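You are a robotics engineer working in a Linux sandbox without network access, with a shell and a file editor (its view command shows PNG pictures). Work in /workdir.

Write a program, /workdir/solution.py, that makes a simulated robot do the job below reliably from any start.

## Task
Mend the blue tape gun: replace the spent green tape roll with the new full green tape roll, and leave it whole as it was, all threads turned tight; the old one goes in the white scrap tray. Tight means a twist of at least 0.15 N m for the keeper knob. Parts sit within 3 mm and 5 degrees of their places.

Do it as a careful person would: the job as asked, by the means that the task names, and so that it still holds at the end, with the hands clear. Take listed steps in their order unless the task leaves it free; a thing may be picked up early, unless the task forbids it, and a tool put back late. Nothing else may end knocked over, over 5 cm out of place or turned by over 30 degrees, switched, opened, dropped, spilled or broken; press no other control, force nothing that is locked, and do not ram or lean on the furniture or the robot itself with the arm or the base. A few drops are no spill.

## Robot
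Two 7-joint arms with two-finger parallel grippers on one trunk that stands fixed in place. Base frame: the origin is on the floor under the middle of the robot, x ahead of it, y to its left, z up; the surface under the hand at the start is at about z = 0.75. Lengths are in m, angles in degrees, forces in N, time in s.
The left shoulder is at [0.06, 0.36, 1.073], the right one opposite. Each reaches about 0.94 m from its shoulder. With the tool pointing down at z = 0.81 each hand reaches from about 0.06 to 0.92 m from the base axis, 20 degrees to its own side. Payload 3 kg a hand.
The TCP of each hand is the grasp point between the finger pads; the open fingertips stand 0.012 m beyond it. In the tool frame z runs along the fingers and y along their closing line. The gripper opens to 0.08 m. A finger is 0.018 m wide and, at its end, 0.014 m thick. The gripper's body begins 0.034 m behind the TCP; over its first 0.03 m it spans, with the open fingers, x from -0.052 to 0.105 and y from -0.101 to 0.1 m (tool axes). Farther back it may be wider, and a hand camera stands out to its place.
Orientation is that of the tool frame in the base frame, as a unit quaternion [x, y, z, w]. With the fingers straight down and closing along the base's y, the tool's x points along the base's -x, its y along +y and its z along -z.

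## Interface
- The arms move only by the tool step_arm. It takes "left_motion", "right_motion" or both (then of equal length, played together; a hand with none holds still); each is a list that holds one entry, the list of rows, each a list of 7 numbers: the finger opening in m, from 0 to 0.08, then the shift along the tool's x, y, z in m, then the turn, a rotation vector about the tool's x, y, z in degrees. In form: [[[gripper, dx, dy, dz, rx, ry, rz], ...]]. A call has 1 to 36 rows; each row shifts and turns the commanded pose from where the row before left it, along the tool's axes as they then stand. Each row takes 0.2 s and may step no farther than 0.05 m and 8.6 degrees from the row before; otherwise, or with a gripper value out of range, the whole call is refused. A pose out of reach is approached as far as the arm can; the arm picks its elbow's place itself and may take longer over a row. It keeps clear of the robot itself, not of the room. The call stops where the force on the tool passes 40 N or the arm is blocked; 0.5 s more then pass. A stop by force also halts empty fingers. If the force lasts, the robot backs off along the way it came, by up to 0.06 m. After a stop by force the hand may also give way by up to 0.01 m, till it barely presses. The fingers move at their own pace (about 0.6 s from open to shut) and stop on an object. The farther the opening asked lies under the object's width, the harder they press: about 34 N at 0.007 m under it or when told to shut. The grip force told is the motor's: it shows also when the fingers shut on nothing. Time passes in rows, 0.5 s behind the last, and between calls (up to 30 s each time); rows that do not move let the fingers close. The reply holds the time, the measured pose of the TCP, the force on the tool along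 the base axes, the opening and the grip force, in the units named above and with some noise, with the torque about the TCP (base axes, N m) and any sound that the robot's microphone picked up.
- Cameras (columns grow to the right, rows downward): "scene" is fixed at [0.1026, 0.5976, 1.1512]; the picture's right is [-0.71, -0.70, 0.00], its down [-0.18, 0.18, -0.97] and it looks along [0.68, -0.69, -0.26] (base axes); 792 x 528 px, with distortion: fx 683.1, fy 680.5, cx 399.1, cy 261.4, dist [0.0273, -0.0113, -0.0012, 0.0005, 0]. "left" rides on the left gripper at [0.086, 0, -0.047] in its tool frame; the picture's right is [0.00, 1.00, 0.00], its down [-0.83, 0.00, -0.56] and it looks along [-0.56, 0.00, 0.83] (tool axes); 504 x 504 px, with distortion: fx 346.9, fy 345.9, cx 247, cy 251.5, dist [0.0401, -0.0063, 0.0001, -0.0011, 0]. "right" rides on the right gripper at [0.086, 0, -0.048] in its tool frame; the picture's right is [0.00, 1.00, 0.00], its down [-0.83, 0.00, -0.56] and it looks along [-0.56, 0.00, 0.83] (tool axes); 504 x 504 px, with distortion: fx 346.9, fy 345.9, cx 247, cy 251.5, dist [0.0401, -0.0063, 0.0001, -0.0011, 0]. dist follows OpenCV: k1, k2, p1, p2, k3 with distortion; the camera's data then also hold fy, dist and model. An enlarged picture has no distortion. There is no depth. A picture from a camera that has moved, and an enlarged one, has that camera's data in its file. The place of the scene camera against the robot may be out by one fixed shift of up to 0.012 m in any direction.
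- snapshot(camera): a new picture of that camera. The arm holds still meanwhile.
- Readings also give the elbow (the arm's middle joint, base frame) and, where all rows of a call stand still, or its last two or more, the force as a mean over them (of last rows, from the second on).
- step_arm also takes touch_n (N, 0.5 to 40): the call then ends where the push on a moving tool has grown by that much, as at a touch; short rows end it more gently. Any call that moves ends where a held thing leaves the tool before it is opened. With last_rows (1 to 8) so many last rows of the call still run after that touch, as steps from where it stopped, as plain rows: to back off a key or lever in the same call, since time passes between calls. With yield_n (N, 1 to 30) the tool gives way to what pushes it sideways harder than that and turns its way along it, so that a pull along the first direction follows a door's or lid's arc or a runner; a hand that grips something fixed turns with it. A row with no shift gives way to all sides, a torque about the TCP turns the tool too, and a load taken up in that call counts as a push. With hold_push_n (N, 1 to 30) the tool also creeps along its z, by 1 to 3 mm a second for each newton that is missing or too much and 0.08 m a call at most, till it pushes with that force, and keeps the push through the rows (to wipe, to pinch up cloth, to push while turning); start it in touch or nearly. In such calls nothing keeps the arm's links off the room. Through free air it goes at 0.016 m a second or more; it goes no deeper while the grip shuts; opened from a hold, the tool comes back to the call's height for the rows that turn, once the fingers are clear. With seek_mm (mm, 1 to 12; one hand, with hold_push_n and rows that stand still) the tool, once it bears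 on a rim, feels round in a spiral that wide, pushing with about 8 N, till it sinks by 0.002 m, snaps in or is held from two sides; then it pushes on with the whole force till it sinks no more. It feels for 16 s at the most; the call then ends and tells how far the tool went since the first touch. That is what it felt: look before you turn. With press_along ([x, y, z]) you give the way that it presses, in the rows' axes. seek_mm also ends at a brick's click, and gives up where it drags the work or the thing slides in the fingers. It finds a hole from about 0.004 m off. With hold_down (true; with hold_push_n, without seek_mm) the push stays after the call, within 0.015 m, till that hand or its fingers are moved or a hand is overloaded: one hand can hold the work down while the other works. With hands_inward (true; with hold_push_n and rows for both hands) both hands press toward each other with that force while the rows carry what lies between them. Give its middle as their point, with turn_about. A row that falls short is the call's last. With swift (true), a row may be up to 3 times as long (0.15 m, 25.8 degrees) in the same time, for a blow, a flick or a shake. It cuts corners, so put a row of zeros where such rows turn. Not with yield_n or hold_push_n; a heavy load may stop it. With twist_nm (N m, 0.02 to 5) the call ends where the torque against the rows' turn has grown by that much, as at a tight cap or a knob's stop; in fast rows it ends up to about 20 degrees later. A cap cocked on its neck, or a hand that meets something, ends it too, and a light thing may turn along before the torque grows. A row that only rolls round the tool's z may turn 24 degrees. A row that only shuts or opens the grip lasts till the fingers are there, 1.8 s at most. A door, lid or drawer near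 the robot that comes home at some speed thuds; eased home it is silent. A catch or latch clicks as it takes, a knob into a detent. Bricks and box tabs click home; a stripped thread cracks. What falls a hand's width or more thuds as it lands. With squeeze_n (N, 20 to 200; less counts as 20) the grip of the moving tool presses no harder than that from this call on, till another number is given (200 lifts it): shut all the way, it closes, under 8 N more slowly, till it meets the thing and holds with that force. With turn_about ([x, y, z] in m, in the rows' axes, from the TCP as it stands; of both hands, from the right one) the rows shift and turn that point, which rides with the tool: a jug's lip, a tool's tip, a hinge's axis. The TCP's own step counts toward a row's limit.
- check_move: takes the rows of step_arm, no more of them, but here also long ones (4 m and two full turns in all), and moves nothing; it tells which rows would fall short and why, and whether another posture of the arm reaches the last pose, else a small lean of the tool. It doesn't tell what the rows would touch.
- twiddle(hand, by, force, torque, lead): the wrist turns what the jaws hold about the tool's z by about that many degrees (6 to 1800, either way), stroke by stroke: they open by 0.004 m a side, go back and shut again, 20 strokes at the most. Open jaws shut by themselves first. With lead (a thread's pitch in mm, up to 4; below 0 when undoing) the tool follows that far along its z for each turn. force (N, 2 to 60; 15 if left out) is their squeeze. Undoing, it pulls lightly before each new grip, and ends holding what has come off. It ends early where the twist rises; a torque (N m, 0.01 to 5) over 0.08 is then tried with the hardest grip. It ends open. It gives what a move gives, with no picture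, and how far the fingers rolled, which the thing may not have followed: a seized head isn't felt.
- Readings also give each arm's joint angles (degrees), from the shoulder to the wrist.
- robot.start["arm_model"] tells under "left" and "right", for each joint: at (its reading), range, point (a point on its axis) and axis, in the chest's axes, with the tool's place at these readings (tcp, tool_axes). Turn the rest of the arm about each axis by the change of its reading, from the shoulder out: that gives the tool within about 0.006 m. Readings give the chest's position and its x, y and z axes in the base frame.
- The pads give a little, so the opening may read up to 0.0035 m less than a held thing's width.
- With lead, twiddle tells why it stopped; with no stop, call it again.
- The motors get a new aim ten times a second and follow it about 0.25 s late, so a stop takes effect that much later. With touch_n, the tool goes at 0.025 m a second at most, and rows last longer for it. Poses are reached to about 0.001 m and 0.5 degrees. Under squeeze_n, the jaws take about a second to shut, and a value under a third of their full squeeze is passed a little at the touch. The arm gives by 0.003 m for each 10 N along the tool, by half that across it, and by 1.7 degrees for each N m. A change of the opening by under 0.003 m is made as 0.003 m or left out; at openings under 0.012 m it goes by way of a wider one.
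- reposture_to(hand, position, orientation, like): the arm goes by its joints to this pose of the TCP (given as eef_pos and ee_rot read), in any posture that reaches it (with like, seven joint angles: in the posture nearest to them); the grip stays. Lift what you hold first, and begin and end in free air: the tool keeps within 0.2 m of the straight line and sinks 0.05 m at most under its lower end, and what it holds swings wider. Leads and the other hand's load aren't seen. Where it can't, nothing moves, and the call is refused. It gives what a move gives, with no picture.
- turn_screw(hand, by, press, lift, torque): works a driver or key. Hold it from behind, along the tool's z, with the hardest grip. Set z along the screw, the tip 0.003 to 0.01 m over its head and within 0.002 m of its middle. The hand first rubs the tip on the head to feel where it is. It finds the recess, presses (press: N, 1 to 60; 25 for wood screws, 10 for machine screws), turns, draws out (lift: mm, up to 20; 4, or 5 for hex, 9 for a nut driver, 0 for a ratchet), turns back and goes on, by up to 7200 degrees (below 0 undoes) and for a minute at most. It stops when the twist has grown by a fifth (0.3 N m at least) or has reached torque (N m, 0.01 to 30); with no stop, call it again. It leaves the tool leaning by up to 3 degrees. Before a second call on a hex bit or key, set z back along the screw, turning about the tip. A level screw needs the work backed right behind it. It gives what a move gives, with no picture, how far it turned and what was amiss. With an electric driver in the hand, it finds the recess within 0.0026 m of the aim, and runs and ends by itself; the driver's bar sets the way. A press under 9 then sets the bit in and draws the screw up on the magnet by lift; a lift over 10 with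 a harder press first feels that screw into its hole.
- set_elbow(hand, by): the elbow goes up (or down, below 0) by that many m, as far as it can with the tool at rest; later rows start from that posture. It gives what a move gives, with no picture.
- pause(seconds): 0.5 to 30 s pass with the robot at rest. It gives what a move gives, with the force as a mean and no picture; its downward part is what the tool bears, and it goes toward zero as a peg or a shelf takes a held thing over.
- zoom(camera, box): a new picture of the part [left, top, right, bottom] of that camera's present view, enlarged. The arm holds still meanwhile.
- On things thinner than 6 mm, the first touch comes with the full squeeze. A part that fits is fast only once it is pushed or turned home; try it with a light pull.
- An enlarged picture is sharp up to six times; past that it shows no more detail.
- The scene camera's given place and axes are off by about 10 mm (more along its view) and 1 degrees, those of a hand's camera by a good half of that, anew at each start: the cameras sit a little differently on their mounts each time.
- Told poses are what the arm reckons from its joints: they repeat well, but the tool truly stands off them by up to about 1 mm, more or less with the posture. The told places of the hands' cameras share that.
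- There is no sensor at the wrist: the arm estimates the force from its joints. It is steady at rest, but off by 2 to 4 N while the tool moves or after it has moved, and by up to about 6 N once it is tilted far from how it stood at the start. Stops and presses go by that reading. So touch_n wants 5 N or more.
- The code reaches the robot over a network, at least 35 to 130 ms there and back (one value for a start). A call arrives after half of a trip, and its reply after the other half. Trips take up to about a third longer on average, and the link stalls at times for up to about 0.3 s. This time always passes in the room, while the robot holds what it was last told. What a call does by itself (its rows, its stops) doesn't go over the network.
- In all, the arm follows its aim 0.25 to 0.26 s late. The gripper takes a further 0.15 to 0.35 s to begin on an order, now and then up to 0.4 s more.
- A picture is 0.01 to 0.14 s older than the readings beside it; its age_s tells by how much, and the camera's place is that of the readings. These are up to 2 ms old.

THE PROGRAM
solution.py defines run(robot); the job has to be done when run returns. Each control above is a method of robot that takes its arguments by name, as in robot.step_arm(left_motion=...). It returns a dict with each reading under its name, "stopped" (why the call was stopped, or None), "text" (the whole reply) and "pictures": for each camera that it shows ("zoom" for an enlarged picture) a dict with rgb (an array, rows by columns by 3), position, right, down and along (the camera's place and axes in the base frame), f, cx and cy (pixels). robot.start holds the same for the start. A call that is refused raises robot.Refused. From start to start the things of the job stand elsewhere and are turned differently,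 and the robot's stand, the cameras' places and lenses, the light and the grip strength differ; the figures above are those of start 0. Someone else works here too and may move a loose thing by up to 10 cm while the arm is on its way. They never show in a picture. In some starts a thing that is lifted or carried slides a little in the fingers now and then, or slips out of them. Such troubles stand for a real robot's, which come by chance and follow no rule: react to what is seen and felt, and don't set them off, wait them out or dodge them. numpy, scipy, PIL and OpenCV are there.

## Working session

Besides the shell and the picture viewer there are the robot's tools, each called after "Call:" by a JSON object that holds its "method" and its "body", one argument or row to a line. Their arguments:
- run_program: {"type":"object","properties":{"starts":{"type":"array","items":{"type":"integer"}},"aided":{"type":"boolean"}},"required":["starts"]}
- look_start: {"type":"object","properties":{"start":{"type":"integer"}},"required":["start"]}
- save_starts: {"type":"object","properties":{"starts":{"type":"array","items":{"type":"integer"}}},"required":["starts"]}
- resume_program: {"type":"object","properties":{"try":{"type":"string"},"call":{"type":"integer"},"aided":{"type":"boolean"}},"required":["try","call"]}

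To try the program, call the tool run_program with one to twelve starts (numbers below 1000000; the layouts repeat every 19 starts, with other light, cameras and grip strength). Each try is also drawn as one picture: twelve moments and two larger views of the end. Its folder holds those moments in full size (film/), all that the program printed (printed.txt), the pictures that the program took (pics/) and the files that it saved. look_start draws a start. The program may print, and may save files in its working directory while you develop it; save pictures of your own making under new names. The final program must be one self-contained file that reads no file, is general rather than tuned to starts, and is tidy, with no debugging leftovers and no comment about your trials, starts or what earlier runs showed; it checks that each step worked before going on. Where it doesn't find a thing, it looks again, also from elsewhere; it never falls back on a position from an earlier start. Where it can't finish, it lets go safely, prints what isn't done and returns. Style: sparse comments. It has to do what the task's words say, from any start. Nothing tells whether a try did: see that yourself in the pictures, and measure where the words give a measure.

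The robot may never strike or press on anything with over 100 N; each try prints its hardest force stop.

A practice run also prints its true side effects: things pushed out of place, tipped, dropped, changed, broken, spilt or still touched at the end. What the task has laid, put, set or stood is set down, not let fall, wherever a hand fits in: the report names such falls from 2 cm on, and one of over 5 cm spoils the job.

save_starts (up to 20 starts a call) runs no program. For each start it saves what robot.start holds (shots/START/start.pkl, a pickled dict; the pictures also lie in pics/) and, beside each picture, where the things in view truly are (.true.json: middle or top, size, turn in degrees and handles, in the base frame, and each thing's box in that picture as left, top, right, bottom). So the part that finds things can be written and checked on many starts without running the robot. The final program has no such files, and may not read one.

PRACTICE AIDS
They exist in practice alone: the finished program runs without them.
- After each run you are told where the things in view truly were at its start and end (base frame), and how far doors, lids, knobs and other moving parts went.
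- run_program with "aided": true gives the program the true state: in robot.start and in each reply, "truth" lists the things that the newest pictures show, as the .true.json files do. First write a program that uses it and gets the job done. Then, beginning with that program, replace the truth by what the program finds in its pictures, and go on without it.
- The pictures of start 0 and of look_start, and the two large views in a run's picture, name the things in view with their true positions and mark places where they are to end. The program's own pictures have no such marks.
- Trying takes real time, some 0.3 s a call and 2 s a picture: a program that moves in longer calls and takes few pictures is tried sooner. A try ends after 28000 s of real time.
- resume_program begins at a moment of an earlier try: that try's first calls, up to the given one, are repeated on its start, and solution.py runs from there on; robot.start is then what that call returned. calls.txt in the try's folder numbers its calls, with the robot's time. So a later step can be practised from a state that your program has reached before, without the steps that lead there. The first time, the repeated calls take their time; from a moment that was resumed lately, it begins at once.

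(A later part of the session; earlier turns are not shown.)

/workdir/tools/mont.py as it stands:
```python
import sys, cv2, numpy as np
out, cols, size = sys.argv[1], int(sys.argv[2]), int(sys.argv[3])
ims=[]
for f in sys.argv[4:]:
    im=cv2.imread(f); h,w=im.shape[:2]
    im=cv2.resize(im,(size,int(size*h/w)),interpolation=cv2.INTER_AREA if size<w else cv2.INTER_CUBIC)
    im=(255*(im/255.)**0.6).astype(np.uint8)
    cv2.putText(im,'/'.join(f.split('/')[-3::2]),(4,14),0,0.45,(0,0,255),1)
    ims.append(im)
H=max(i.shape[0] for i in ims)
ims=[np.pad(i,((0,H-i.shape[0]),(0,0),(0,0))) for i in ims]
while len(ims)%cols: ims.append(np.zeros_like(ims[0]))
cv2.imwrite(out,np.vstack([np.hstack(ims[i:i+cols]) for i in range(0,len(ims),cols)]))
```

```bash
cd /workdir; ls runs/007_start1 | head -8; cat $(find runs/007_start1 -name log.txt) | cut -c1-230
```

```text
calls.txt
d001_survey.json
d001_survey.png
d002_survey.json
d002_survey.png
d003_new_hi.json
d003_new_hi.png
d004_new_lo.json
r mv [ 0.45 -0.24  1.1 ] 0 err [ 0.5 -0.3 -0.1] rot [0. 0. 0.] F [-1.2 -0.2 -0.7] 0.0799 0.1 j [  4 -26  11 140   6  66  12] 1.8
  shot d001_survey keeper [0.762, -0.149, 0.822] -84.0 0 | blue [0.793, -0.078, 0.792] -84.0 0 | spent [0.762, -0.149, 0.787] -84.0 0 | full [0.898, 0.238, 0.774] -100.0 0
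l mv [0.55 0.24 1.1 ] 0 err [-0.3  0.7  0.1] rot [-0.1 -0.1  0. ] F [-0.9 -2.7  0.8] 0.0799 0.1 j [ 11  -9   2 124   0  64  13] 3.6
  shot d002_survey keeper [0.762, -0.149, 0.822] -84.0 0 | blue [0.793, -0.078, 0.792] -84.0 0 | spent [0.762, -0.149, 0.787] -84.0 0 | full [0.898, 0.238, 0.774] -100.0 0
l mv [0.8188 0.2495 0.92  ] -98 err [-0.3 -0.2  0.3] rot [-0.3 -0.1 -0.2] F [-1.4 -2.3  0.7] 0.05 0.0 j [  2  44   9  78  -8  50 -86] 7.5
  shot d003_new_hi keeper [0.762, -0.149, 0.822] -84.0 0 | blue [0.793, -0.078, 0.792] -84.0 0 | spent [0.762, -0.149, 0.787] -84.0 0 | full [0.898, 0.238, 0.774] -100.0 0
l mv [0.8545 0.2443 0.85  ] -98 err [-0.5 -0.6  0.2] rot [-0.2 -0.1 -0. ] F [-1.1 -0.9 -0.3] 0.05 0.0 j [  3  59   8  63  -8  50 -86] 8.6
  shot d004_new_lo keeper [0.762, -0.149, 0.822] -84.0 0 | blue [0.793, -0.078, 0.792] -84.0 0 | spent [0.762, -0.149, 0.787] -84.0 0 | full [0.898, 0.238, 0.774] -100.0 0
l mv [0.8545 0.2443 0.791 ] -98 err [-0.2 -0.5  0.5] rot [-0.3 -0.1 -0. ] F [-1.  -1.8  0.5] 0.05 0.0 j [  4  65   8  60  -9  47 -86] 10.5
l jaws 0 [0.8542 0.2439 0.7911] F [-1.39 -1.72  0.61] 0.0132 24.0 12.2
  shot d005_new_held keeper [0.762, -0.149, 0.822] -84.0 0 | blue [0.793, -0.078, 0.792] -84.0 0 | spent [0.762, -0.149, 0.787] -84.0 0 | full [0.899, 0.237, 0.781] -100.0 8
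l mv [0.8545 0.2443 0.83  ] -98 err [-0.2 -0.3  0.3] rot [-0.2 -0.1 -0. ] F [-1.3 -1.8 -0.4] 0.0132 24.1 j [  3  61   8  62  -9  49 -86] 13.4
  shot d006_new_held keeper [0.762, -0.149, 0.822] -84.0 0 | blue [0.793, -0.078, 0.792] -84.0 0 | spent [0.762, -0.149, 0.787] -84.0 0 | full [0.899, 0.237, 0.82] -100.0 8
l mv [ 0.5185 -0.0727  0.83  ] -98 err [-0.4 -0.3 -0.4] rot [-0.1  0.1 -0.3] F [ 0.4 -0.8 -0.6] 0.0132 23.8 j [ 32  34  12 109 -11  38 -48] 16.6
  shot d007_new_held keeper [0.773, -0.178, 0.822] -76.0 0 | blue [0.793, -0.104, 0.792] -76.0 0 | spent [0.773, -0.178, 0.787] -76.0 0 | full [0.561, -0.079, 0.813] -100.0 0
l mv [ 0.5185 -0.0727  0.8   ] -98 err [ 0.  -0.2 -0.5] rot [-0.1  0.1 -0.3] F [-0.7 -0.8 -0.7] 0.0132 24.0 j [ 32  38  11 108 -12  35 -48] 17.6
   !! stopped in row 1 (left hand): the force on the tool changed by as much as was asked; the commanded pose now lies on the row's line, as far along as the tool got ["left joints allow a turn about the tool's z of: [190.0, -210.
l mv [ 0.5185 -0.0727  0.78  ] -98 err [ 0.2 -0.7 10.4] rot [-0.2 -0.1 -0.3] F [-0.3 -1.   0.9] 0.0132 23.4 j [ 33  39  11 108 -12  34 -47] 19.0
l jaws 0.04 [ 0.518  -0.073   0.7904] F [ 0.27 -1.18  0.47] 0.0402 0.1 20.7
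l mv [ 0.5187 -0.0734  0.9104] -99 err [-0.1  0.3  0. ] rot [-0.  -0.2  0.5] F [-1.6 -1.1  0.2] 0.0402 0.0 j [ 30  26  14 109  -9  46 -49] 22.5
  shot d008_new_set keeper [0.773, -0.178, 0.822] -76.0 0 | blue [0.793, -0.104, 0.792] -76.0 0 | spent [0.773, -0.178, 0.787] -76.0 0 | full [0.561, -0.079, 0.774] -100.0 0
l mv [0.7687 0.0227 0.95  ] -76 err [-1.2  1.4 -0.7] rot [-0.   0.5  0.1] F [-0.9 -0.9  1. ] 0.0799 0.0 j [ 21  51   7  60  -6  67 -48] 24.9
  shot d009_gun_hi keeper [0.773, -0.178, 0.822] -76.0 0 | blue [0.793, -0.104, 0.792] -76.0 0 | spent [0.773, -0.178, 0.787] -76.0 0 | full [0.561, -0.079, 0.774] -100.0 0
l mv [ 0.7797 -0.0063  0.86  ] -76 err [-0.7  1.3 -0.6] rot [0.2 0.4 0.1] F [-0.2 -2.   1.1] 0.0799 0.2 j [ 24  66   6  47  -6  66 -47] 26.2
  shot d010_gun_lo keeper [0.773, -0.178, 0.822] -76.0 0 | blue [0.793, -0.104, 0.792] -76.0 0 | spent [0.773, -0.178, 0.787] -76.0 0 | full [0.561, -0.079, 0.774] -100.0 0
l mv [ 0.7797 -0.0063  0.788 ] -76 err [-0.9  1.7  0. ] rot [0.1 0.3 0.1] F [-0.6 -1.2  0.9] 0.0799 0.0 j [ 24  74   6  42  -7  62 -47] 28.2
l jaws 0 [ 0.7791 -0.0046  0.7876] F [-0.09 -1.1   1.07] 0.04 23.9 30.1
  shot d011_gun_held keeper [0.772, -0.177, 0.822] -78.0 0 | blue [0.794, -0.103, 0.792] -78.0 0 | spent [0.772, -0.177, 0.788] -78.0 0 | full [0.561, -0.079, 0.774] -100.0 0
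r mv [ 0.772 -0.177  0.97 ] 0 err [ 0.   0.2 -0.4] rot [0.  0.1 0. ] F [-0.1 -1.2 -0.3] 0.0799 0.0 j [ 7 40 10 75 -7 65 18] 33.1
  shot d012_knob keeper [0.773, -0.177, 0.822] -77.0 0 | blue [0.795, -0.103, 0.792] -77.0 0 | spent [0.773, -0.177, 0.787] -77.0 0 | full [0.561, -0.079, 0.774] -100.0 0
r mv [ 0.772 -0.177  0.97 ] 150 err [-0.2  0.3  0. ] rot [-0.  -0.  -0.1] F [-0.9  0.6  0.8] 0.0799 0.1 j [  -9   44   34   75  -25   68 -124] 38.0
  shot d013_knob keeper [0.773, -0.177, 0.822] -77.0 0 | blue [0.795, -0.103, 0.792] -77.0 0 | spent [0.773, -0.177, 0.788] -77.0 0 | full [0.561, -0.079, 0.774] -100.0 0
r mv [ 0.772 -0.177  0.865] 150 err [-0.6  0.  -0.2] rot [-0.  -0.  -0.1] F [ 0.  -2.6  1.9] 0.0799 0.1 j [  -8   52   32   78  -29   58 -121] 39.8
  shot d014_knob keeper [0.773, -0.177, 0.822] -77.0 0 | blue [0.795, -0.103, 0.792] -77.0 0 | spent [0.773, -0.177, 0.788] -77.0 0 | full [0.561, -0.079, 0.774] -100.0 0
r mv [ 0.742 -0.207  0.9  ] 75 err [-0.1  0.   0.7] rot [ 0.   0.2 -0.1] F [ 0.3 -0.9 -0.5] 0.0799 0.1 j [ -4  39  21  90 -16  54 -53] 42.8
  shot d015_knob keeper [0.774, -0.177, 0.822] -77.0 0 | blue [0.796, -0.103, 0.792] -77.0 0 | spent [0.774, -0.177, 0.788] -77.0 0 | full [0.561, -0.079, 0.774] -100.0 0
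r mv [ 0.772 -0.177  0.865] 0 err [-0.3 -0.1 -0.4] rot [ 0.   0.1 -0.1] F [-0.2  0.4  1.1] 0.0461 0.1 j [10 47  6 79 -5 55 17] 45.8
  shot d016_knob keeper [0.774, -0.177, 0.822] -77.0 0 | blue [0.796, -0.103, 0.792] -77.0 0 | spent [0.774, -0.177, 0.788] -77.0 0 | full [0.561, -0.079, 0.774] -100.0 0
r mv [ 0.772 -0.177  0.829] 0 err [-0.8  0.3  0. ] rot [0.  0.1 0. ] F [0.6 0.8 1.8] 0.0461 0.1 j [10 50  6 78 -6 52 17] 46.8
  shot d017_knob keeper [0.774, -0.177, 0.822] -77.0 0 | blue [0.796, -0.103, 0.792] -77.0 0 | spent [0.774, -0.177, 0.787] -77.0 0 | full [0.561, -0.079, 0.774] -100.0 0
  twiddle {'by': -1800, 'force': 20, 'lead': -1.25} [ 0.7736 -0.1771  0.8332] 230 [ 0.2 -0.2] [-0.75 -0.41 -0.67] 0.0447 0.0 123.8 ['fingers rolled: -951.0', 'strokes: 6']
  twiddle {'by': -1800, 'force': 20, 'lead': -1.25} [ 0.7742 -0.1774  0.8366] 218 [-0.   0.7] [-1.4  -0.18 -0.27] 0.0445 0.0 202.1 ['fingers rolled: -900.0', 'strokes: 6']
  twiddle {'by': -1800, 'force': 20, 'lead': -1.25} [ 0.7734 -0.1781  0.8434] 228 [0.  0.5] [ 0.3 -0.2 -0.5] 0.0295 17.8 233.6 ['fingers rolled: -370.0', 'strokes: 3', 'stopped: it has come off its thread and is still held']
  shot d018_knob_off keeper [0.773, -0.179, 0.835] -13.0 1 | blue [0.796, -0.104, 0.792] -77.0 0 | spent [0.773, -0.177, 0.787] -77.0 0 | full [0.561, -0.079, 0.774] -100.0 0
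r mv [ 0.7734 -0.1781  0.8634] 228 err [ 0.5 -0.3  0.1] rot [-0.   0.  -0.1] F [ 1.5  0.1 -0.8] 0.0294 23.6 j [ -21   63   54   75  -51   68 -191] 235.4
  shot d019_knob_held keeper [0.774, -0.179, 0.855] -13.0 1 | blue [0.796, -0.104, 0.792] -77.0 0 | spent [0.774, -0.177, 0.788] -77.0 0 | full [0.561, -0.079, 0.774] -100.0 0
r mv [ 0.632 -0.237  0.86 ] 90 err [0.  0.  0.7] rot [-0.1 -0.2  0.4] F [ 0.9  0.1 -2.3] 0.0294 23.3 j [-28  31  41 118 -32  41 -57] 240.0
  shot d020_knob_held keeper [0.632, -0.237, 0.852] -151.0 1 | blue [0.796, -0.104, 0.792] -77.0 0 | spent [0.774, -0.177, 0.787] -77.0 0 | full [0.561, -0.079, 0.774] -100.0 0
   !! stopped in row 2 (right hand): the force on the tool passed its limit at 43 N (the readings are from after the stop); the commanded pose is now the measured one ["right joints allow a turn about the tool's z of: [230.0, -170
r mv [ 0.632 -0.237  0.775] 90 err [ 3.9  2.1 22.7] rot [-0.3 -2.1 -0.2] F [-3.1 -0.1  5.1] 0.0295 23.4 j [-22  38  33 117 -39  34 -51] 241.3
   !! stopped in row 1 (right hand): the force on the tool changed by as much as was asked; the commanded pose now lies on the row's line, as far along as the tool got ["right joints allow a turn about the tool's z of: [230.0, -17
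r mv [ 0.632 -0.237  0.76 ] 90 err [ 4.7  2.3 38.1] rot [ 0.   0.2 -0. ] F [-1.  -2.6  3.2] 0.0295 23.8 j [-22  38  33 117 -39  34 -52] 242.2
r jaws 0.05 [ 0.6366 -0.2345  0.7989] F [-0.88 -2.25 -0.27] 0.0504 0.0 244.6
r mv [ 0.632 -0.237  0.88 ] 90 err [-0.9 -0.8 -1. ] rot [ 0. -0. -0.] F [ 0.  -2.3  0.3] 0.0505 0.1 j [-28  28  41 120 -30  40 -58] 245.6
  shot d021_knob_set keeper [0.634, -0.235, 0.782] -142.0 34 | blue [0.797, -0.103, 0.792] -77.0 0 | spent [0.774, -0.177, 0.788] -77.0 0 | full [0.561, -0.079, 0.774] -100.0 0
r mv [ 0.774 -0.157  0.9  ] 104 err [-0.6 -0.1 -0.1] rot [ 0.2 -0.   0.1] F [-0.8 -2.   0.8] 0.0204 0.1 j [-10  51  37  77 -34  61 -72] 247.7
  shot d022_old_hi keeper [0.634, -0.235, 0.782] -142.0 34 | blue [0.797, -0.103, 0.792] -77.0 0 | spent [0.775, -0.177, 0.788] -77.0 0 | full [0.561, -0.079, 0.774] -100.0 0
r mv [ 0.7352 -0.1867  0.85  ] 104 err [-0.7  1.1 -0.8] rot [ 0.1 -0.   0.1] F [-0.6 -1.3  0. ] 0.0204 0.1 j [-16  48  38  92 -37  51 -69] 249.6
  shot d023_old_lo keeper [0.634, -0.235, 0.782] -142.0 34 | blue [0.797, -0.103, 0.792] -77.0 0 | spent [0.775, -0.177, 0.788] -77.0 0 | full [0.561, -0.079, 0.774] -100.0 0
r mv [ 0.7352 -0.1867  0.805 ] 104 err [-0.7 -0.5 -0.1] rot [ 0.2 -0.1  0.1] F [ 1.4 -1.   0.3] 0.0204 0.1 j [-15  52  35  91 -39  47 -68] 252.2
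r jaws 0 [ 0.7344 -0.1872  0.805 ] F [ 1.26 -0.53  0.18] 0.0042 23.9 253.5
  shot d024_old_held keeper [0.634, -0.235, 0.782] -142.0 34 | blue [0.796, -0.103, 0.792] -77.0 0 | spent [0.773, -0.178, 0.789] -77.0 2 | full [0.561, -0.079, 0.774] -100.0 0
r mv [ 0.7352 -0.1867  0.885 ] 104 err [-0.7 -0.3  0.3] rot [ 0.2 -0.1  0.1] F [-1.6 -0.5 -2.2] 0.0041 23.7 j [-17  45  39  92 -34  54 -70] 256.3
  shot d025_old_held keeper [0.634, -0.235, 0.782] -142.0 34 | blue [0.796, -0.103, 0.792] -77.0 0 | spent [0.773, -0.177, 0.869] -77.0 2 | full [0.561, -0.079, 0.774] -100.0 0
r mv [ 0.6762 -0.3327  0.885 ] 104 err [-0.9  0.5  0.1] rot [ 0.3 -0.2 -0. ] F [-1.5  1.1 -1.2] 0.0041 24.0 j [-37  33  42 113 -32  44 -81] 258.4
  shot d026_old_held keeper [0.634, -0.235, 0.782] -142.0 34 | blue [0.796, -0.103, 0.792] -77.0 0 | spent [0.714, -0.323, 0.868] -77.0 2 | full [0.561, -0.079, 0.774] -100.0 0
r mv [ 0.6762 -0.3327  0.803 ] 104 err [-0.7  0.5  0.2] rot [ 0.2 -0.1  0.1] F [-0.8 -0.9 -2.1] 0.0042 23.9 j [-32  41  35 111 -39  37 -76] 259.4
   !! stopped in row 1 (right hand): the force on the tool changed by as much as was asked; the commanded pose now lies on the row's line, as far along as the tool got ["right joints allow a turn about the tool's z of: [250.0, -14
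r mv [ 0.6762 -0.3327  0.785 ] 104 err [-0.8  0.1 10.7] rot [ 0.2 -0.1  0.1] F [-1.9 -0.5  1.2] 0.0042 23.5 j [-31  42  34 111 -39  36 -76] 260.6
r jaws 0.02 [ 0.6754 -0.3326  0.7957] F [-1.61 -0.43  0.65] 0.0202 0.0 262.5
r mv [ 0.6762 -0.3327  0.95  ] 104 err [ 0.4 -0.1 -0.2] rot [ 0.  0. -0.] F [-1.  -1.3 -0.2] 0.0202 0.1 j [-40  26  46 112 -24  50 -85] 264.5
  shot d027_old_set keeper [0.634, -0.234, 0.782] -142.0 34 | blue [0.797, -0.103, 0.792] -77.0 0 | spent [0.715, -0.323, 0.778] -77.0 0 | full [0.561, -0.079, 0.774] -100.0 0
r mv [ 0.772 -0.177  0.88 ] 104 err [ 0.7  0.4 -1.1] rot [-0.1  0.1 -0. ] F [-0.6 -1.   0.4] 0.0402 0.1 j [-12  52  38  79 -35  58 -72] 266.7
  shot d028_hub keeper [0.634, -0.234, 0.782] -142.0 34 | blue [0.797, -0.103, 0.792] -77.0 0 | spent [0.715, -0.323, 0.778] -77.0 0 | full [0.561, -0.079, 0.774] -100.0 0
   !! None ['right hand out of reach, approached as far as the arm can: row 4 (row 4: the arm would meet the other arm; short by 0.011 m and 0.0 degrees)', "right joints allow a turn about the tool's z of: [0.0, 0.0]", 'stops so f
r mv [ 0.561 -0.079  0.9  ] 104 err [116.  -53.9 -12.4] rot [-0.1 -0.2 -0. ] F [ 0.4 -1.7  0.4] 0.0402 0.1 j [-16  39  41 103 -34  49 -63] 268.1
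  shot d029_new_hi keeper [0.634, -0.234, 0.782] -142.0 34 | blue [0.797, -0.103, 0.792] -77.0 0 | spent [0.715, -0.323, 0.778] -77.0 0 | full [0.561, -0.079, 0.774] -100.0 0
   !! None ['right hand out of reach, approached as far as the arm can: row 1 (row 1: the arm would meet the other arm; short by 0.011 m and 0.0 degrees)', "right joints allow a turn about the tool's z of: [0.0, 0.0]", 'stops so f
r mv [ 0.518  -0.0897  0.84  ] 104 err [159.3 -42.9  47.7] rot [0.1 0.1 0. ] F [ 0.3 -1.6  0.4] 0.0402 0.0 j [-16  39  41 102 -34  50 -63] 268.9
  shot d030_new_lo keeper [0.634, -0.234, 0.782] -142.0 34 | blue [0.797, -0.103, 0.792] -77.0 0 | spent [0.715, -0.323, 0.778] -77.0 0 | full [0.561, -0.079, 0.774] -100.0 0
   !! None ['right hand out of reach, approached as far as the arm can: row 1 (row 1: the arm would meet the other arm; short by 0.006 m and 0.0 degrees)', "right joints allow a turn about the tool's z of: [0.0, 0.0]", 'stops so f
r mv [ 0.518  -0.0897  0.792 ] 104 err [159.3 -42.9  95.7] rot [-0. -0.  0.] F [ 0.2 -1.6  0.4] 0.0402 0.1 j [-16  39  41 102 -34  50 -63] 269.7
r jaws 0 [ 0.6773 -0.1326  0.8881] F [ 0.07 -1.48 -0.32] 0.0 18.0 271.3
  shot d031_new_held keeper [0.634, -0.234, 0.782] -142.0 34 | blue [0.797, -0.103, 0.792] -77.0 0 | spent [0.715, -0.323, 0.778] -77.0 0 | full [0.561, -0.079, 0.774] -100.0 0
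   !! None ['right hand out of reach, approached as far as the arm can: row 1 (row 1: the arm would meet the other arm; short by 0.011 m and 0.0 degrees)', "right joints allow a turn about the tool's z of: [0.0, 0.0]", 'stops so f
r mv [ 0.518  -0.0897  0.885 ] 104 err [159.3 -42.9   3.1] rot [-0. -0.  0.] F [ 0.  -1.5 -0.4] 0.0 18.1 j [-16  39  41 102 -34  50 -63] 272.1
  shot d032_new_held keeper [0.634, -0.234, 0.782] -142.0 34 | blue [0.797, -0.103, 0.792] -77.0 0 | spent [0.715, -0.323, 0.778] -77.0 0 | full [0.561, -0.079, 0.774] -100.0 0
   !! None ['right hand out of reach, approached as far as the arm can: row 7 (row 7: the arm is stretched; short by 0.016 m and 0.0 degrees)', "right joints allow a turn about the tool's z of: [210.0, -120.0]", 'stops so far: 1, 
r mv [ 0.8883 -0.2306  0.885 ] 104 err [-27.1  11.6  -0.3] rot [ 0.1  0.2 -0.1] F [-1.2 -0.7 -0.2] 0.0 18.3 j [  2  77  32  26 -32  79 -88] 274.4
  shot d033_new_held keeper [0.634, -0.234, 0.782] -142.0 34 | blue [0.797, -0.103, 0.792] -77.0 0 | spent [0.715, -0.323, 0.778] -77.0 0 | full [0.561, -0.079, 0.774] -100.0 0
   !! None ['right hand out of reach, approached as far as the arm can: row 1 (row 1: the arm is stretched; short by 0.045 m and 0.0 degrees)', "right joints allow a turn about the tool's z of: [210.0, -120.0]", 'stops so far: 1, 
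r mv [ 0.8883 -0.2306  0.85  ] 104 err [-27.2  11.9  33.6] rot [-0.2 -0.   0.1] F [-1.3 -1.1  0.8] 0.0 17.9 j [  2  78  32  24 -32  80 -89] 275.4
  shot d034_new_on keeper [0.634, -0.234, 0.782] -142.0 34 | blue [0.797, -0.103, 0.792] -77.0 0 | spent [0.715, -0.323, 0.778] -77.0 0 | full [0.561, -0.079, 0.774] -100.0 0
r jaws 0.03 [ 0.8612 -0.2187  0.8836] F [-0.73 -0.02  0.57] 0.03 0.0 277.0
r mv [ 0.8611 -0.2187  0.9336] 104 err [-1.9 -0.1 -0.3] rot [ 0.  -0.2  0. ] F [-1.1 -2.  -0.5] 0.03 0.0 j [  3  72  27  26 -26  82 -89] 278.1
r mv [ 0.772 -0.177  0.88 ] 104 err [-0.2 -0.3  0.4] rot [-0.1 -0.3 -0. ] F [-0.8 -0.2 -0.3] 0.05 0.0 j [ -3  47  24  81 -22  54 -78] 279.9
  shot d035_new_seated keeper [0.634, -0.234, 0.782] -142.0 34 | blue [0.797, -0.103, 0.792] -77.0 0 | spent [0.715, -0.323, 0.778] -77.0 0 | full [0.561, -0.079, 0.774] -100.0 0
r mv [ 0.634 -0.234  0.88 ] 104 err [ 0.7 -0.6 -0.2] rot [ 0.1 -0.2 -0.2] F [-0.2 -0.6  0.3] 0.05 0.1 j [-15  24  27 120 -19  37 -79] 281.9
  shot d036_park_hi keeper [0.634, -0.234, 0.782] -142.0 34 | blue [0.797, -0.103, 0.792] -77.0 0 | spent [0.715, -0.323, 0.778] -77.0 0 | full [0.561, -0.079, 0.774] -100.0 0
r mv [ 0.634 -0.234  0.81 ] 104 err [ 1.3 -0.2 -0.2] rot [ 0.  -0.2 -0.1] F [ 1.3  0.1 -1.3] 0.05 0.1 j [-11  33  22 119 -25  31 -74] 282.9
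  shot d037_park_lo keeper [0.632, -0.234, 0.782] -143.0 32 | blue [0.797, -0.103, 0.792] -77.0 0 | spent [0.715, -0.323, 0.778] -77.0 0 | full [0.561, -0.079, 0.774] -100.0 0
   !! stopped in row 6 (right hand): the force on the tool passed its limit at 50 N (the readings are from after the stop); the commanded pose is now the measured one ["right joints allow a turn about the tool's z of: [250.0, -160
r mv [ 0.632 -0.234  0.767] 104 err [ 4.7  4.2 27.9] rot [-0.1 -2.4  0.3] F [-3.1  0.4  6.7] 0.05 0.1 j [ -9  34  20 119 -28  26 -72] 284.6
r jaws 0 [ 0.6362 -0.2304  0.7939] F [-1.43  0.31  4.78] 0.0273 24.1 286.2
  shot d038_knob_held keeper [0.635, -0.22, 0.78] -163.0 29 | blue [0.798, -0.103, 0.792] -77.0 0 | spent [0.716, -0.325, 0.778] -77.0 0 | full [0.561, -0.079, 0.774] -100.0 0
r mv [ 0.6367 -0.2298  0.8849] 104 err [ 0.3 -0.8 -2.3] rot [0.2 0.6 0.2] F [ 0.3 -0.3 -0.4] 0.0273 24.4 j [-14  24  27 121 -20  36 -78] 287.2
  shot d039_knob_held keeper [0.636, -0.221, 0.869] -163.0 29 | blue [0.797, -0.103, 0.792] -77.0 0 | spent [0.716, -0.325, 0.778] -77.0 0 | full [0.561, -0.079, 0.774] -100.0 0
r mv [ 0.773  -0.1866  0.857 ] 104 err [ 0.4 -0.8 -4.4] rot [0.2 0.6 0.2] F [ 0.  -1.3 -1.5] 0.0272 23.6 j [ -4  49  22  83 -23  50 -78] 289.2
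  shot d040_knob_held keeper [0.772, -0.177, 0.839] -164.0 29 | blue [0.797, -0.103, 0.792] -77.0 0 | spent [0.716, -0.325, 0.778] -77.0 0 | full [0.561, -0.079, 0.774] -100.0 0
   !! stopped in row 1 (right hand): the force on the tool changed by as much as was asked; the commanded pose now lies on the row's line, as far along as the tool got ["right joints allow a turn about the tool's z of: [180.0, -14
r mv [ 0.773  -0.1866  0.83  ] 104 err [ 0.5 -0.2 19. ] rot [0.3 0.5 0.2] F [-0.7 -1.1  0.4] 0.0267 23.6 j [ -3  49  22  83 -23  49 -78] 290.4
  shot d041_knob_on keeper [0.772, -0.176, 0.836] -165.0 21 | blue [0.797, -0.103, 0.792] -77.0 0 | spent [0.716, -0.325, 0.778] -77.0 0 | full [0.561, -0.079, 0.774] -100.0 0
  twiddle {'by': 1800, 'force': 20, 'lead': 1.25, 'torque': 0.3} [ 0.7808 -0.1781  0.8525] 134 [-0.4 -3.9] [-2.1  1.4  2. ] 0.0 16.4 329.9 ['stops so far: 3, the hardest at 50 N', 'stopped: the force on the tool passed its limit a
  shot d042_knob_turned keeper [0.787, -0.177, 0.829] 106.0 0 | blue [0.804, -0.101, 0.792] -73.0 0 | spent [0.716, -0.325, 0.778] -77.0 0 | full [0.561, -0.079, 0.774] -100.0 0
r mv [ 0.7808 -0.1781  0.9525] 134 err [ 0.7 -0.8 -0.7] rot [ 0.   0.1 -0.1] F [-0.6 -0.3 -1.9] 0.0501 0.2 j [-22  55  56  76 -48  69 -98] 331.8
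  shot d043_end keeper [0.787, -0.177, 0.829] 105.0 0 | blue [0.804, -0.102, 0.792] -74.0 0 | spent [0.716, -0.325, 0.778] -77.0 0 | full [0.561, -0.079, 0.774] -100.0 0
l jaws 0.08 [ 0.7823 -0.0079  0.7876] F [-0.85 -1.78 -0.63] 0.0798 0.0 333.4
l mv [ 0.7797 -0.0063  0.938 ] -76 err [ 1.2 -2.  -0.9] rot [ 0.1 -0.4  0.5] F [-0.7 -1.4  0. ] 0.0798 0.0 j [ 24  62   7  43  -7  73 -46] 335.4
  shot d044_end keeper [0.786, -0.177, 0.829] 105.0 0 | blue [0.804, -0.102, 0.792] -74.0 0 | spent [0.716, -0.325, 0.778] -77.0 0 | full [0.561, -0.079, 0.774] -100.0 0
```

```bash
cd /workdir && grep -v '^. mv' runs/007_start9/log.txt | sed 's/the force on the tool changed by as much as was asked.*/TOUCH/' | cut -c1-200 | tail -n +18 | grep -v -E 'old_|_hi|_lo'; grep -A14 d033 runs/007_start9/log.txt | grep mv | cut -c1-120; echo; grep -E '!!|twiddle' runs/007_start16/log.txt | grep -v 'as much as was asked' | cut -c1-200 | head -8;  grep -E 'd007|d011|d017' runs/007_start16/log.txt
```

```text
  shot d014_knob keeper [0.762, -0.181, 0.822] -94.0 0 | blue [0.805, -0.116, 0.792] -94.0 0 | spent [0.762, -0.181, 0.788] -94.0 0 | full [0.558, -0.112, 0.774] -118.0 0
  shot d015_knob keeper [0.762, -0.181, 0.822] -94.0 0 | blue [0.805, -0.116, 0.792] -94.0 0 | spent [0.762, -0.181, 0.787] -94.0 0 | full [0.558, -0.112, 0.774] -118.0 0
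  shot d016_knob keeper [0.763, -0.181, 0.822] -94.0 0 | blue [0.805, -0.116, 0.792] -94.0 0 | spent [0.763, -0.181, 0.788] -94.0 0 | full [0.558, -0.112, 0.774] -118.0 0
  shot d017_knob keeper [0.763, -0.182, 0.822] -93.0 0 | blue [0.805, -0.116, 0.792] -93.0 0 | spent [0.763, -0.182, 0.787] -93.0 0 | full [0.558, -0.112, 0.774] -118.0 0
  twiddle {'by': -1800, 'force': 20, 'lead': -1.25} [ 0.7613 -0.1828  0.8331] 230 [ 0.6 -0.5] [ 2.56 -0.55 -0.92] 0.0455 0.1 117.2 ['fingers rolled: -950.0', 'strokes: 6']
  twiddle {'by': -1800, 'force': 20, 'lead': -1.25} [ 0.7597 -0.1845  0.835 ] 220 [ 0.9 -0. ] [ 0.72  0.54 -0.47] 0.0455 0.0 192.8 ['fingers rolled: -890.0', 'strokes: 6']
  twiddle {'by': -1800, 'force': 20, 'lead': -1.25} [ 0.7593 -0.1842  0.841 ] 220 [0.5 0.1] [ 0.5 -0.7 -2.8] 0.029 18.6 225.0 ['fingers rolled: -360.0', 'strokes: 3', 'stopped: it has come off its thr
  shot d018_knob_off keeper [0.759, -0.184, 0.835] -58.0 0 | blue [0.802, -0.12, 0.792] -94.0 0 | spent [0.759, -0.183, 0.787] -97.0 0 | full [0.558, -0.112, 0.774] -118.0 0
  shot d019_knob_held keeper [0.759, -0.184, 0.855] -58.0 0 | blue [0.802, -0.12, 0.792] -94.0 0 | spent [0.759, -0.183, 0.787] -97.0 0 | full [0.558, -0.112, 0.774] -118.0 0
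  shot d020_knob_held keeper [0.619, -0.241, 0.854] 172.0 1 | blue [0.802, -0.12, 0.792] -94.0 0 | spent [0.759, -0.183, 0.787] -97.0 0 | full [0.558, -0.112, 0.774] -118.0 0
   !! stopped in row 1 (right hand): TOUCH
r jaws 0.05 [ 0.619  -0.2414  0.7669] F [ 1.38  0.42 -0.63] 0.0498 0.1 235.8
  shot d021_knob_set keeper [0.619, -0.241, 0.76] 171.0 0 | blue [0.803, -0.12, 0.792] -94.0 0 | spent [0.759, -0.183, 0.788] -97.0 0 | full [0.558, -0.112, 0.774] -118.0 0
r jaws 0 [ 0.7197 -0.1814  0.8053] F [ 0.08  0.32 -0.91] 0.0036 39.9 244.8
   !! stopped in row 1 (right hand): TOUCH
r jaws 0.02 [ 0.6907 -0.4048  0.7959] F [-0.09 -0.12 -1.01] 0.0198 0.1 254.5
  shot d028_hub keeper [0.619, -0.241, 0.76] 171.0 0 | blue [0.802, -0.119, 0.792] -94.0 0 | spent [0.73, -0.408, 0.778] -100.0 0 | full [0.558, -0.112, 0.774] -118.0 0
r jaws 0 [ 0.5125 -0.1088  0.7924] F [1.4  1.1  1.38] 0.0132 39.7 266.4
  shot d031_new_held keeper [0.619, -0.241, 0.76] 171.0 0 | blue [0.802, -0.119, 0.792] -94.0 0 | spent [0.73, -0.408, 0.778] -100.0 0 | full [0.556, -0.112, 0.774] -118.0 0
  shot d032_new_held keeper [0.619, -0.241, 0.76] 171.0 0 | blue [0.802, -0.119, 0.792] -94.0 0 | spent [0.73, -0.408, 0.778] -100.0 0 | full [0.556, -0.112, 0.866] -118.0 0
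  shot d033_new_held keeper [0.619, -0.241, 0.76] 171.0 0 | blue [0.803, -0.119, 0.792] -94.0 0 | spent [0.73, -0.408, 0.778] -100.0 0 | full [0.757, -0.181, 0.865] -118.0 0
   !! stopped in row 3 (right hand): TOUCH
  shot d034_new_on keeper [0.619, -0.241, 0.76] 171.0 0 | blue [0.801, -0.118, 0.792] -94.0 0 | spent [0.73, -0.408, 0.778] -100.0 0 | full [0.758, -0.181, 0.788] -118.0 0
r jaws 0.03 [ 0.7141 -0.1782  0.8059] F [0.8  0.33 1.18] 0.03 0.0 280.6
  shot d035_new_seated keeper [0.619, -0.241, 0.76] 171.0 0 | blue [0.802, -0.118, 0.792] -94.0 0 | spent [0.73, -0.408, 0.778] -100.0 0 | full [0.758, -0.181, 0.788] -118.0 0
r jaws 0 [ 0.6196 -0.2415  0.7665] F [0.57 0.06 0.8 ] 0.029 40.3 289.8
  shot d038_knob_held keeper [0.619, -0.241, 0.761] 171.0 0 | blue [0.802, -0.118, 0.792] -94.0 0 | spent [0.73, -0.408, 0.778] -100.0 0 | full [0.758, -0.181, 0.787] -118.0 0
  shot d039_knob_held keeper [0.619, -0.241, 0.851] 171.0 0 | blue [0.802, -0.118, 0.792] -94.0 0 | spent [0.73, -0.408, 0.778] -100.0 0 | full [0.758, -0.181, 0.787] -118.0 0
  shot d040_knob_held keeper [0.76, -0.182, 0.85] 171.0 0 | blue [0.802, -0.118, 0.792] -94.0 0 | spent [0.73, -0.408, 0.778] -100.0 0 | full [0.758, -0.181, 0.788] -118.0 0
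   !! stopped in row 1 (right hand): TOUCH
  shot d041_knob_on keeper [0.76, -0.182, 0.835] 171.0 0 | blue [0.802, -0.118, 0.792] -94.0 0 | spent [0.73, -0.408, 0.778] -100.0 0 | full [0.759, -0.181, 0.787] -118.0 0
  twiddle {'by': 1800, 'force': 20, 'lead': 1.25, 'torque': 0.3} [ 0.7594 -0.1822  0.838 ] -105 [-0.3 -0.2] [ 0.18 -0.44 -1.14] 0.0462 0.1 361.7 ['fingers rolled: 1090.0', 'strokes: 7']
  shot d042_knob_turned keeper [0.759, -0.182, 0.826] 173.0 0 | blue [0.802, -0.118, 0.792] -94.0 0 | spent [0.73, -0.408, 0.778] -100.0 0 | full [0.759, -0.181, 0.788] -118.0 0
  twiddle {'by': 1800, 'force': 20, 'lead': 1.25, 'torque': 0.3} [ 0.7591 -0.182   0.8365] -105 [-0.3  0.5] [ 0.13 -1.42  0.49] 0.0449 0.1 426.3 ['fingers rolled: 900.0', 'strokes: 6']
  shot d043_knob_turned keeper [0.759, -0.182, 0.823] -4.0 0 | blue [0.802, -0.117, 0.792] -94.0 0 | spent [0.73, -0.408, 0.778] -100.0 0 | full [0.759, -0.18, 0.788] -118.0 0
  twiddle {'by': 1800, 'force': 20, 'lead': 1.25, 'torque': 0.3} [ 0.7592 -0.1822  0.8351] 49 [-0.3  0.5] [ 1.35 -0.88 -1.14] 0.0446 0.0 472.4 ['fingers rolled: 364.0', 'strokes: 5', 'stopped: the twi
  shot d044_knob_turned keeper [0.759, -0.182, 0.822] -24.0 0 | blue [0.802, -0.117, 0.792] -94.0 0 | spent [0.73, -0.408, 0.778] -100.0 0 | full [0.759, -0.181, 0.788] -119.0 0
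  shot d045_end keeper [0.759, -0.182, 0.822] -24.0 0 | blue [0.802, -0.117, 0.792] -94.0 0 | spent [0.73, -0.408, 0.778] -100.0 0 | full [0.759, -0.18, 0.788] -119.0 0
l jaws 0.08 [ 0.8156 -0.0227  0.7854] F [-0.16 -0.84 -0.14] 0.0799 0.0 476.3
  shot d046_end keeper [0.76, -0.182, 0.822] -24.0 0 | blue [0.802, -0.117, 0.792] -94.0 0 | spent [0.73, -0.408, 0.778] -100.0 0 | full [0.759, -0.181, 0.787] -119.0 0
r mv [ 0.715  -0.1784  0.85  ] 86 err [-1.4  0.6 -0.4] rot [ 0.1 -0.1  0. ] F [ 2.43  1.69 -1.46] 0.0132 39.2 j [  0  40
r mv [ 0.715  -0.1784  0.835 ] 86 err [-1.   0.6 -0.5] rot [-0.1  0.1 -0.3] F [ 1.91 -2.45 -1.06] 0.0132 39.9 j [  0  41
r mv [ 0.715  -0.1784  0.82  ] 86 err [-1.2  0.2 -1.1] rot [-0.2  0.1 -0. ] F [ 2.61 -3.34  0.03] 0.0132 40.2 j [  1  43
r mv [ 0.715  -0.1784  0.81  ] 86 err [-0.9  0.3 -0.2] rot [-0.2  0.  -0. ] F [ 1.08 -2.7   0.78] 0.0132 40.0 j [  1  44
r mv [ 0.715  -0.1784  0.8   ] 86 err [-0.9  0.3  5.9] rot [-0.1 -0.1  0.2] F [-2.41 -3.45 11.84] 0.0132 40.4 j [  1  44
r mv [ 0.7141 -0.1781  0.8559] 86 err [ 0.4 -0.2 -0.7] rot [0.1 0.1 0. ] F [ 2.   1.  -1.1] 0.03 0.1 j [  0  39  18  96 
r mv [ 0.759 -0.181  0.88 ] 86 err [ 0.  -0.4  0.5] rot [0.1 0.2 0. ] F [ 1.8 -0.9 -1.3] 0.0502 0.0 j [  1  44  18  83 -
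r mv [ 0.619 -0.241  0.88 ] 86 err [ 0.6 -0.2  0.3] rot [ 0.1 -0.1 -0.2] F [ 2.3 -0.1 -1.5] 0.0502 0.3 j [ -8  21  20 12
r mv [ 0.619 -0.241  0.81 ] 86 err [ 0.3 -0.3  0.2] rot [ 0. -0. -0.] F [ 0.4 -0.4 -1. ] 0.0502 0.0 j [ -6  30  17 122 -

   !! None ['left hand out of reach, approached as far as the arm can: row 1 (row 1: the arm would meet the other arm; short by 0.004 m and 1.0 degrees)', "left joints allow a turn about the tool's z 
   !! None ['left hand out of reach, approached as far as the arm can: row 1 (row 1: the arm would meet the other arm; short by 0.012 m and 2.0 degrees)', "left joints allow a turn about the tool's z 
   !! None ['left hand out of reach, approached as far as the arm can: row 1 (row 1: the arm would meet the other arm; short by 0.005 m and 0.0 degrees)', "left joints allow a turn about the tool's z 
  twiddle {'by': -1800, 'force': 20, 'lead': -1.25} [ 0.6379 -0.3088  0.8324] 230 [ 0.2 -0.3] [-0.15  0.31  0.56] 0.0451 0.1 113.7 ['fingers rolled: -950.0', 'strokes: 6']
  twiddle {'by': -1800, 'force': 20, 'lead': -1.25} [ 0.6361 -0.3084  0.8355] 231 [0.4 0.3] [-1.06  0.51  0.69] 0.0448 0.1 190.5 ['fingers rolled: -900.0', 'strokes: 6']
  twiddle {'by': -1800, 'force': 20, 'lead': -1.25} [ 0.6364 -0.309   0.8422] 232 [-0.   0.1] [-1.6 -0.5 -0.7] 0.0289 16.4 221.8 ['fingers rolled: -360.0', 'strokes: 3', 'stopped: it has come off its 
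   !! stopped in row 2 (right hand): the force on the tool passed its limit at 40 N (the readings are from after the stop); the commanded pose is now the measured one ["right joints allow a turn about
   !! None ['right hand out of reach, approached as far as the arm can: row 6 (row 6: the arm would meet the other arm; short by 0.024 m and 0.0 degrees)', "right joints allow a turn about the tool's 
  shot d007_new_held keeper [0.639, -0.308, 0.822] -69.0 0 | blue [0.65, -0.231, 0.792] -69.0 0 | spent [0.639, -0.308, 0.787] -69.0 0 | full [0.419, -0.186, 0.813] -157.0 1
  shot d011_gun_held keeper [0.639, -0.308, 0.822] -69.0 0 | blue [0.65, -0.231, 0.792] -69.0 0 | spent [0.639, -0.308, 0.787] -69.0 0 | full [0.419, -0.186, 0.774] -157.0 0
  shot d017_knob keeper [0.639, -0.308, 0.822] -69.0 0 | blue [0.65, -0.231, 0.792] -69.0 0 | spent [0.639, -0.308, 0.787] -69.0 0 | full [0.419, -0.186, 0.774] -157.0 0
```

View /workdir/runs/007_start9/film.png

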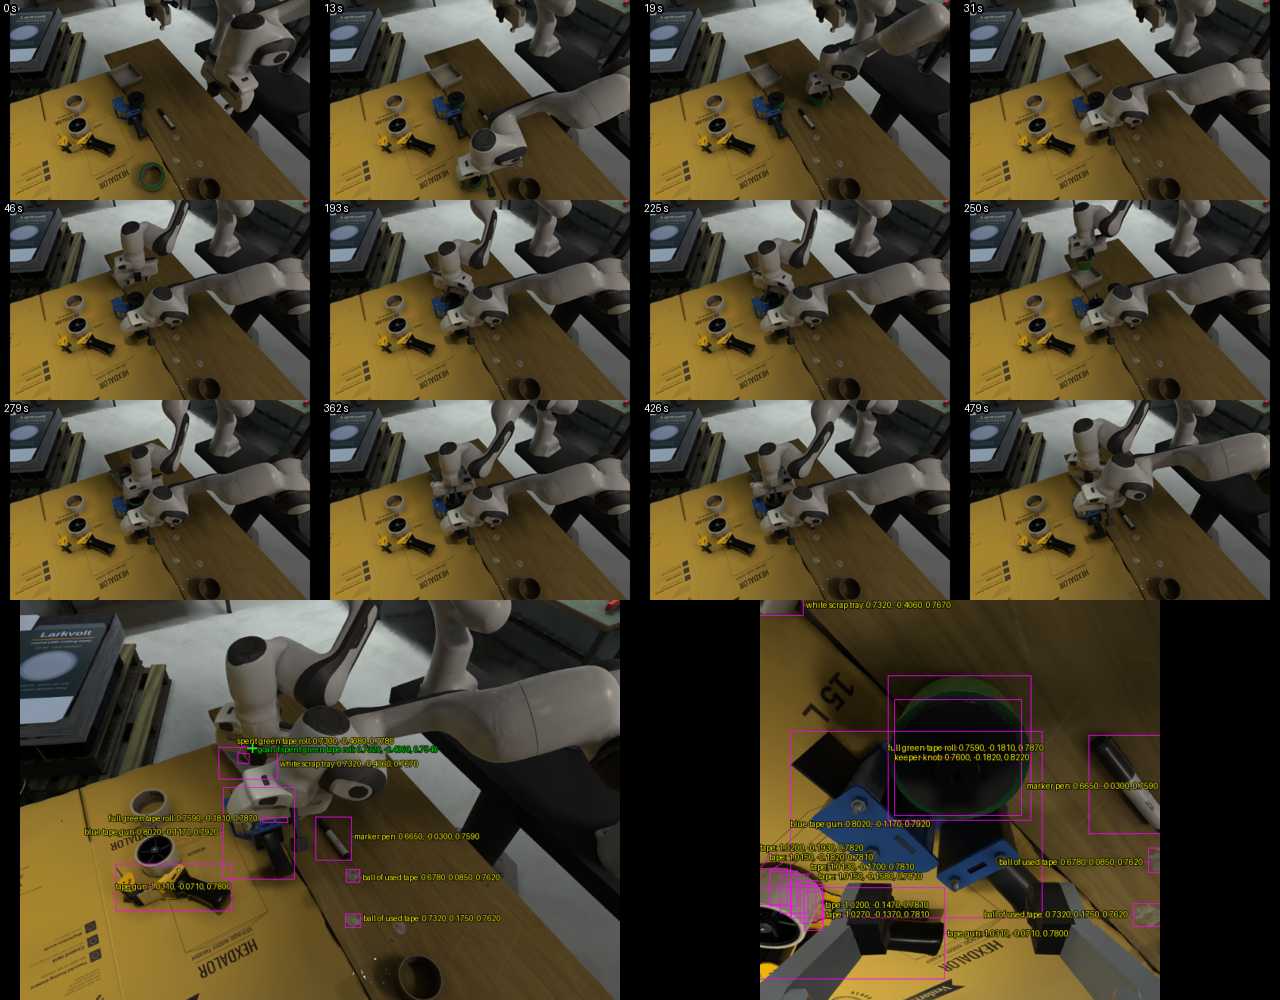

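```bash
cd /workdir && for r in runs/007_*; do stat -c '%y %n' $r/d001*.png $r/d044*.png $r/printed.txt; done; grep -E 'd01[0-3]' runs/007_start9/log.txt | cut -c1-110; grep 'the twi' runs/007_start9/log.txt | cut -c130-; cd runs; python3 ../tools/mont.py ../view/a.png 5 340 007_start9/d00[1-5]*.png 007_start9/d009*.png 007_start9/d01[0-6]*.png 007_start9/d020*.png 007_start9/d021*.png 007_start9/d027*.png 007_start9/d028*.png 007_start9/d03[03]*.png 007_start9/d035*.png
```

```text
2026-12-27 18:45:30.251753969 +0000 runs/007_start1/d001_survey.png
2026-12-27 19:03:20.735799120 +0000 runs/007_start1/d044_end.png
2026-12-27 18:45:27.071485063 +0000 runs/007_start1/printed.txt
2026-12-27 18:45:32.087754047 +0000 runs/007_start16/d001_survey.png
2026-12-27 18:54:46.435777428 +0000 runs/007_start16/d044_end.png
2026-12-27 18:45:27.877202590 +0000 runs/007_start16/printed.txt
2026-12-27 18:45:32.267754054 +0000 runs/007_start9/d001_survey.png
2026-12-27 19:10:50.123818075 +0000 runs/007_start9/d044_knob_turned.png
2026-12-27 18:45:28.402092525 +0000 runs/007_start9/printed.txt
  shot d010_gun_lo keeper [0.758, -0.181, 0.822] -94.0 0 | blue [0.8, -0.116, 0.792] -94.0 0 | spent [0.758, -
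  shot d011_gun_held keeper [0.759, -0.181, 0.822] -95.0 0 | blue [0.803, -0.116, 0.792] -95.0 0 | spent [0.75
  shot d012_knob keeper [0.761, -0.181, 0.822] -94.0 0 | blue [0.804, -0.116, 0.792] -94.0 0 | spent [0.761, -
  shot d013_knob keeper [0.762, -0.181, 0.822] -94.0 0 | blue [0.804, -0.116, 0.792] -94.0 0 | spent [0.762, -
446 0.0 472.4 ['fingers rolled: 364.0', 'strokes: 5', 'stopped: the twist at the wrist rose to the torque asked for']
```

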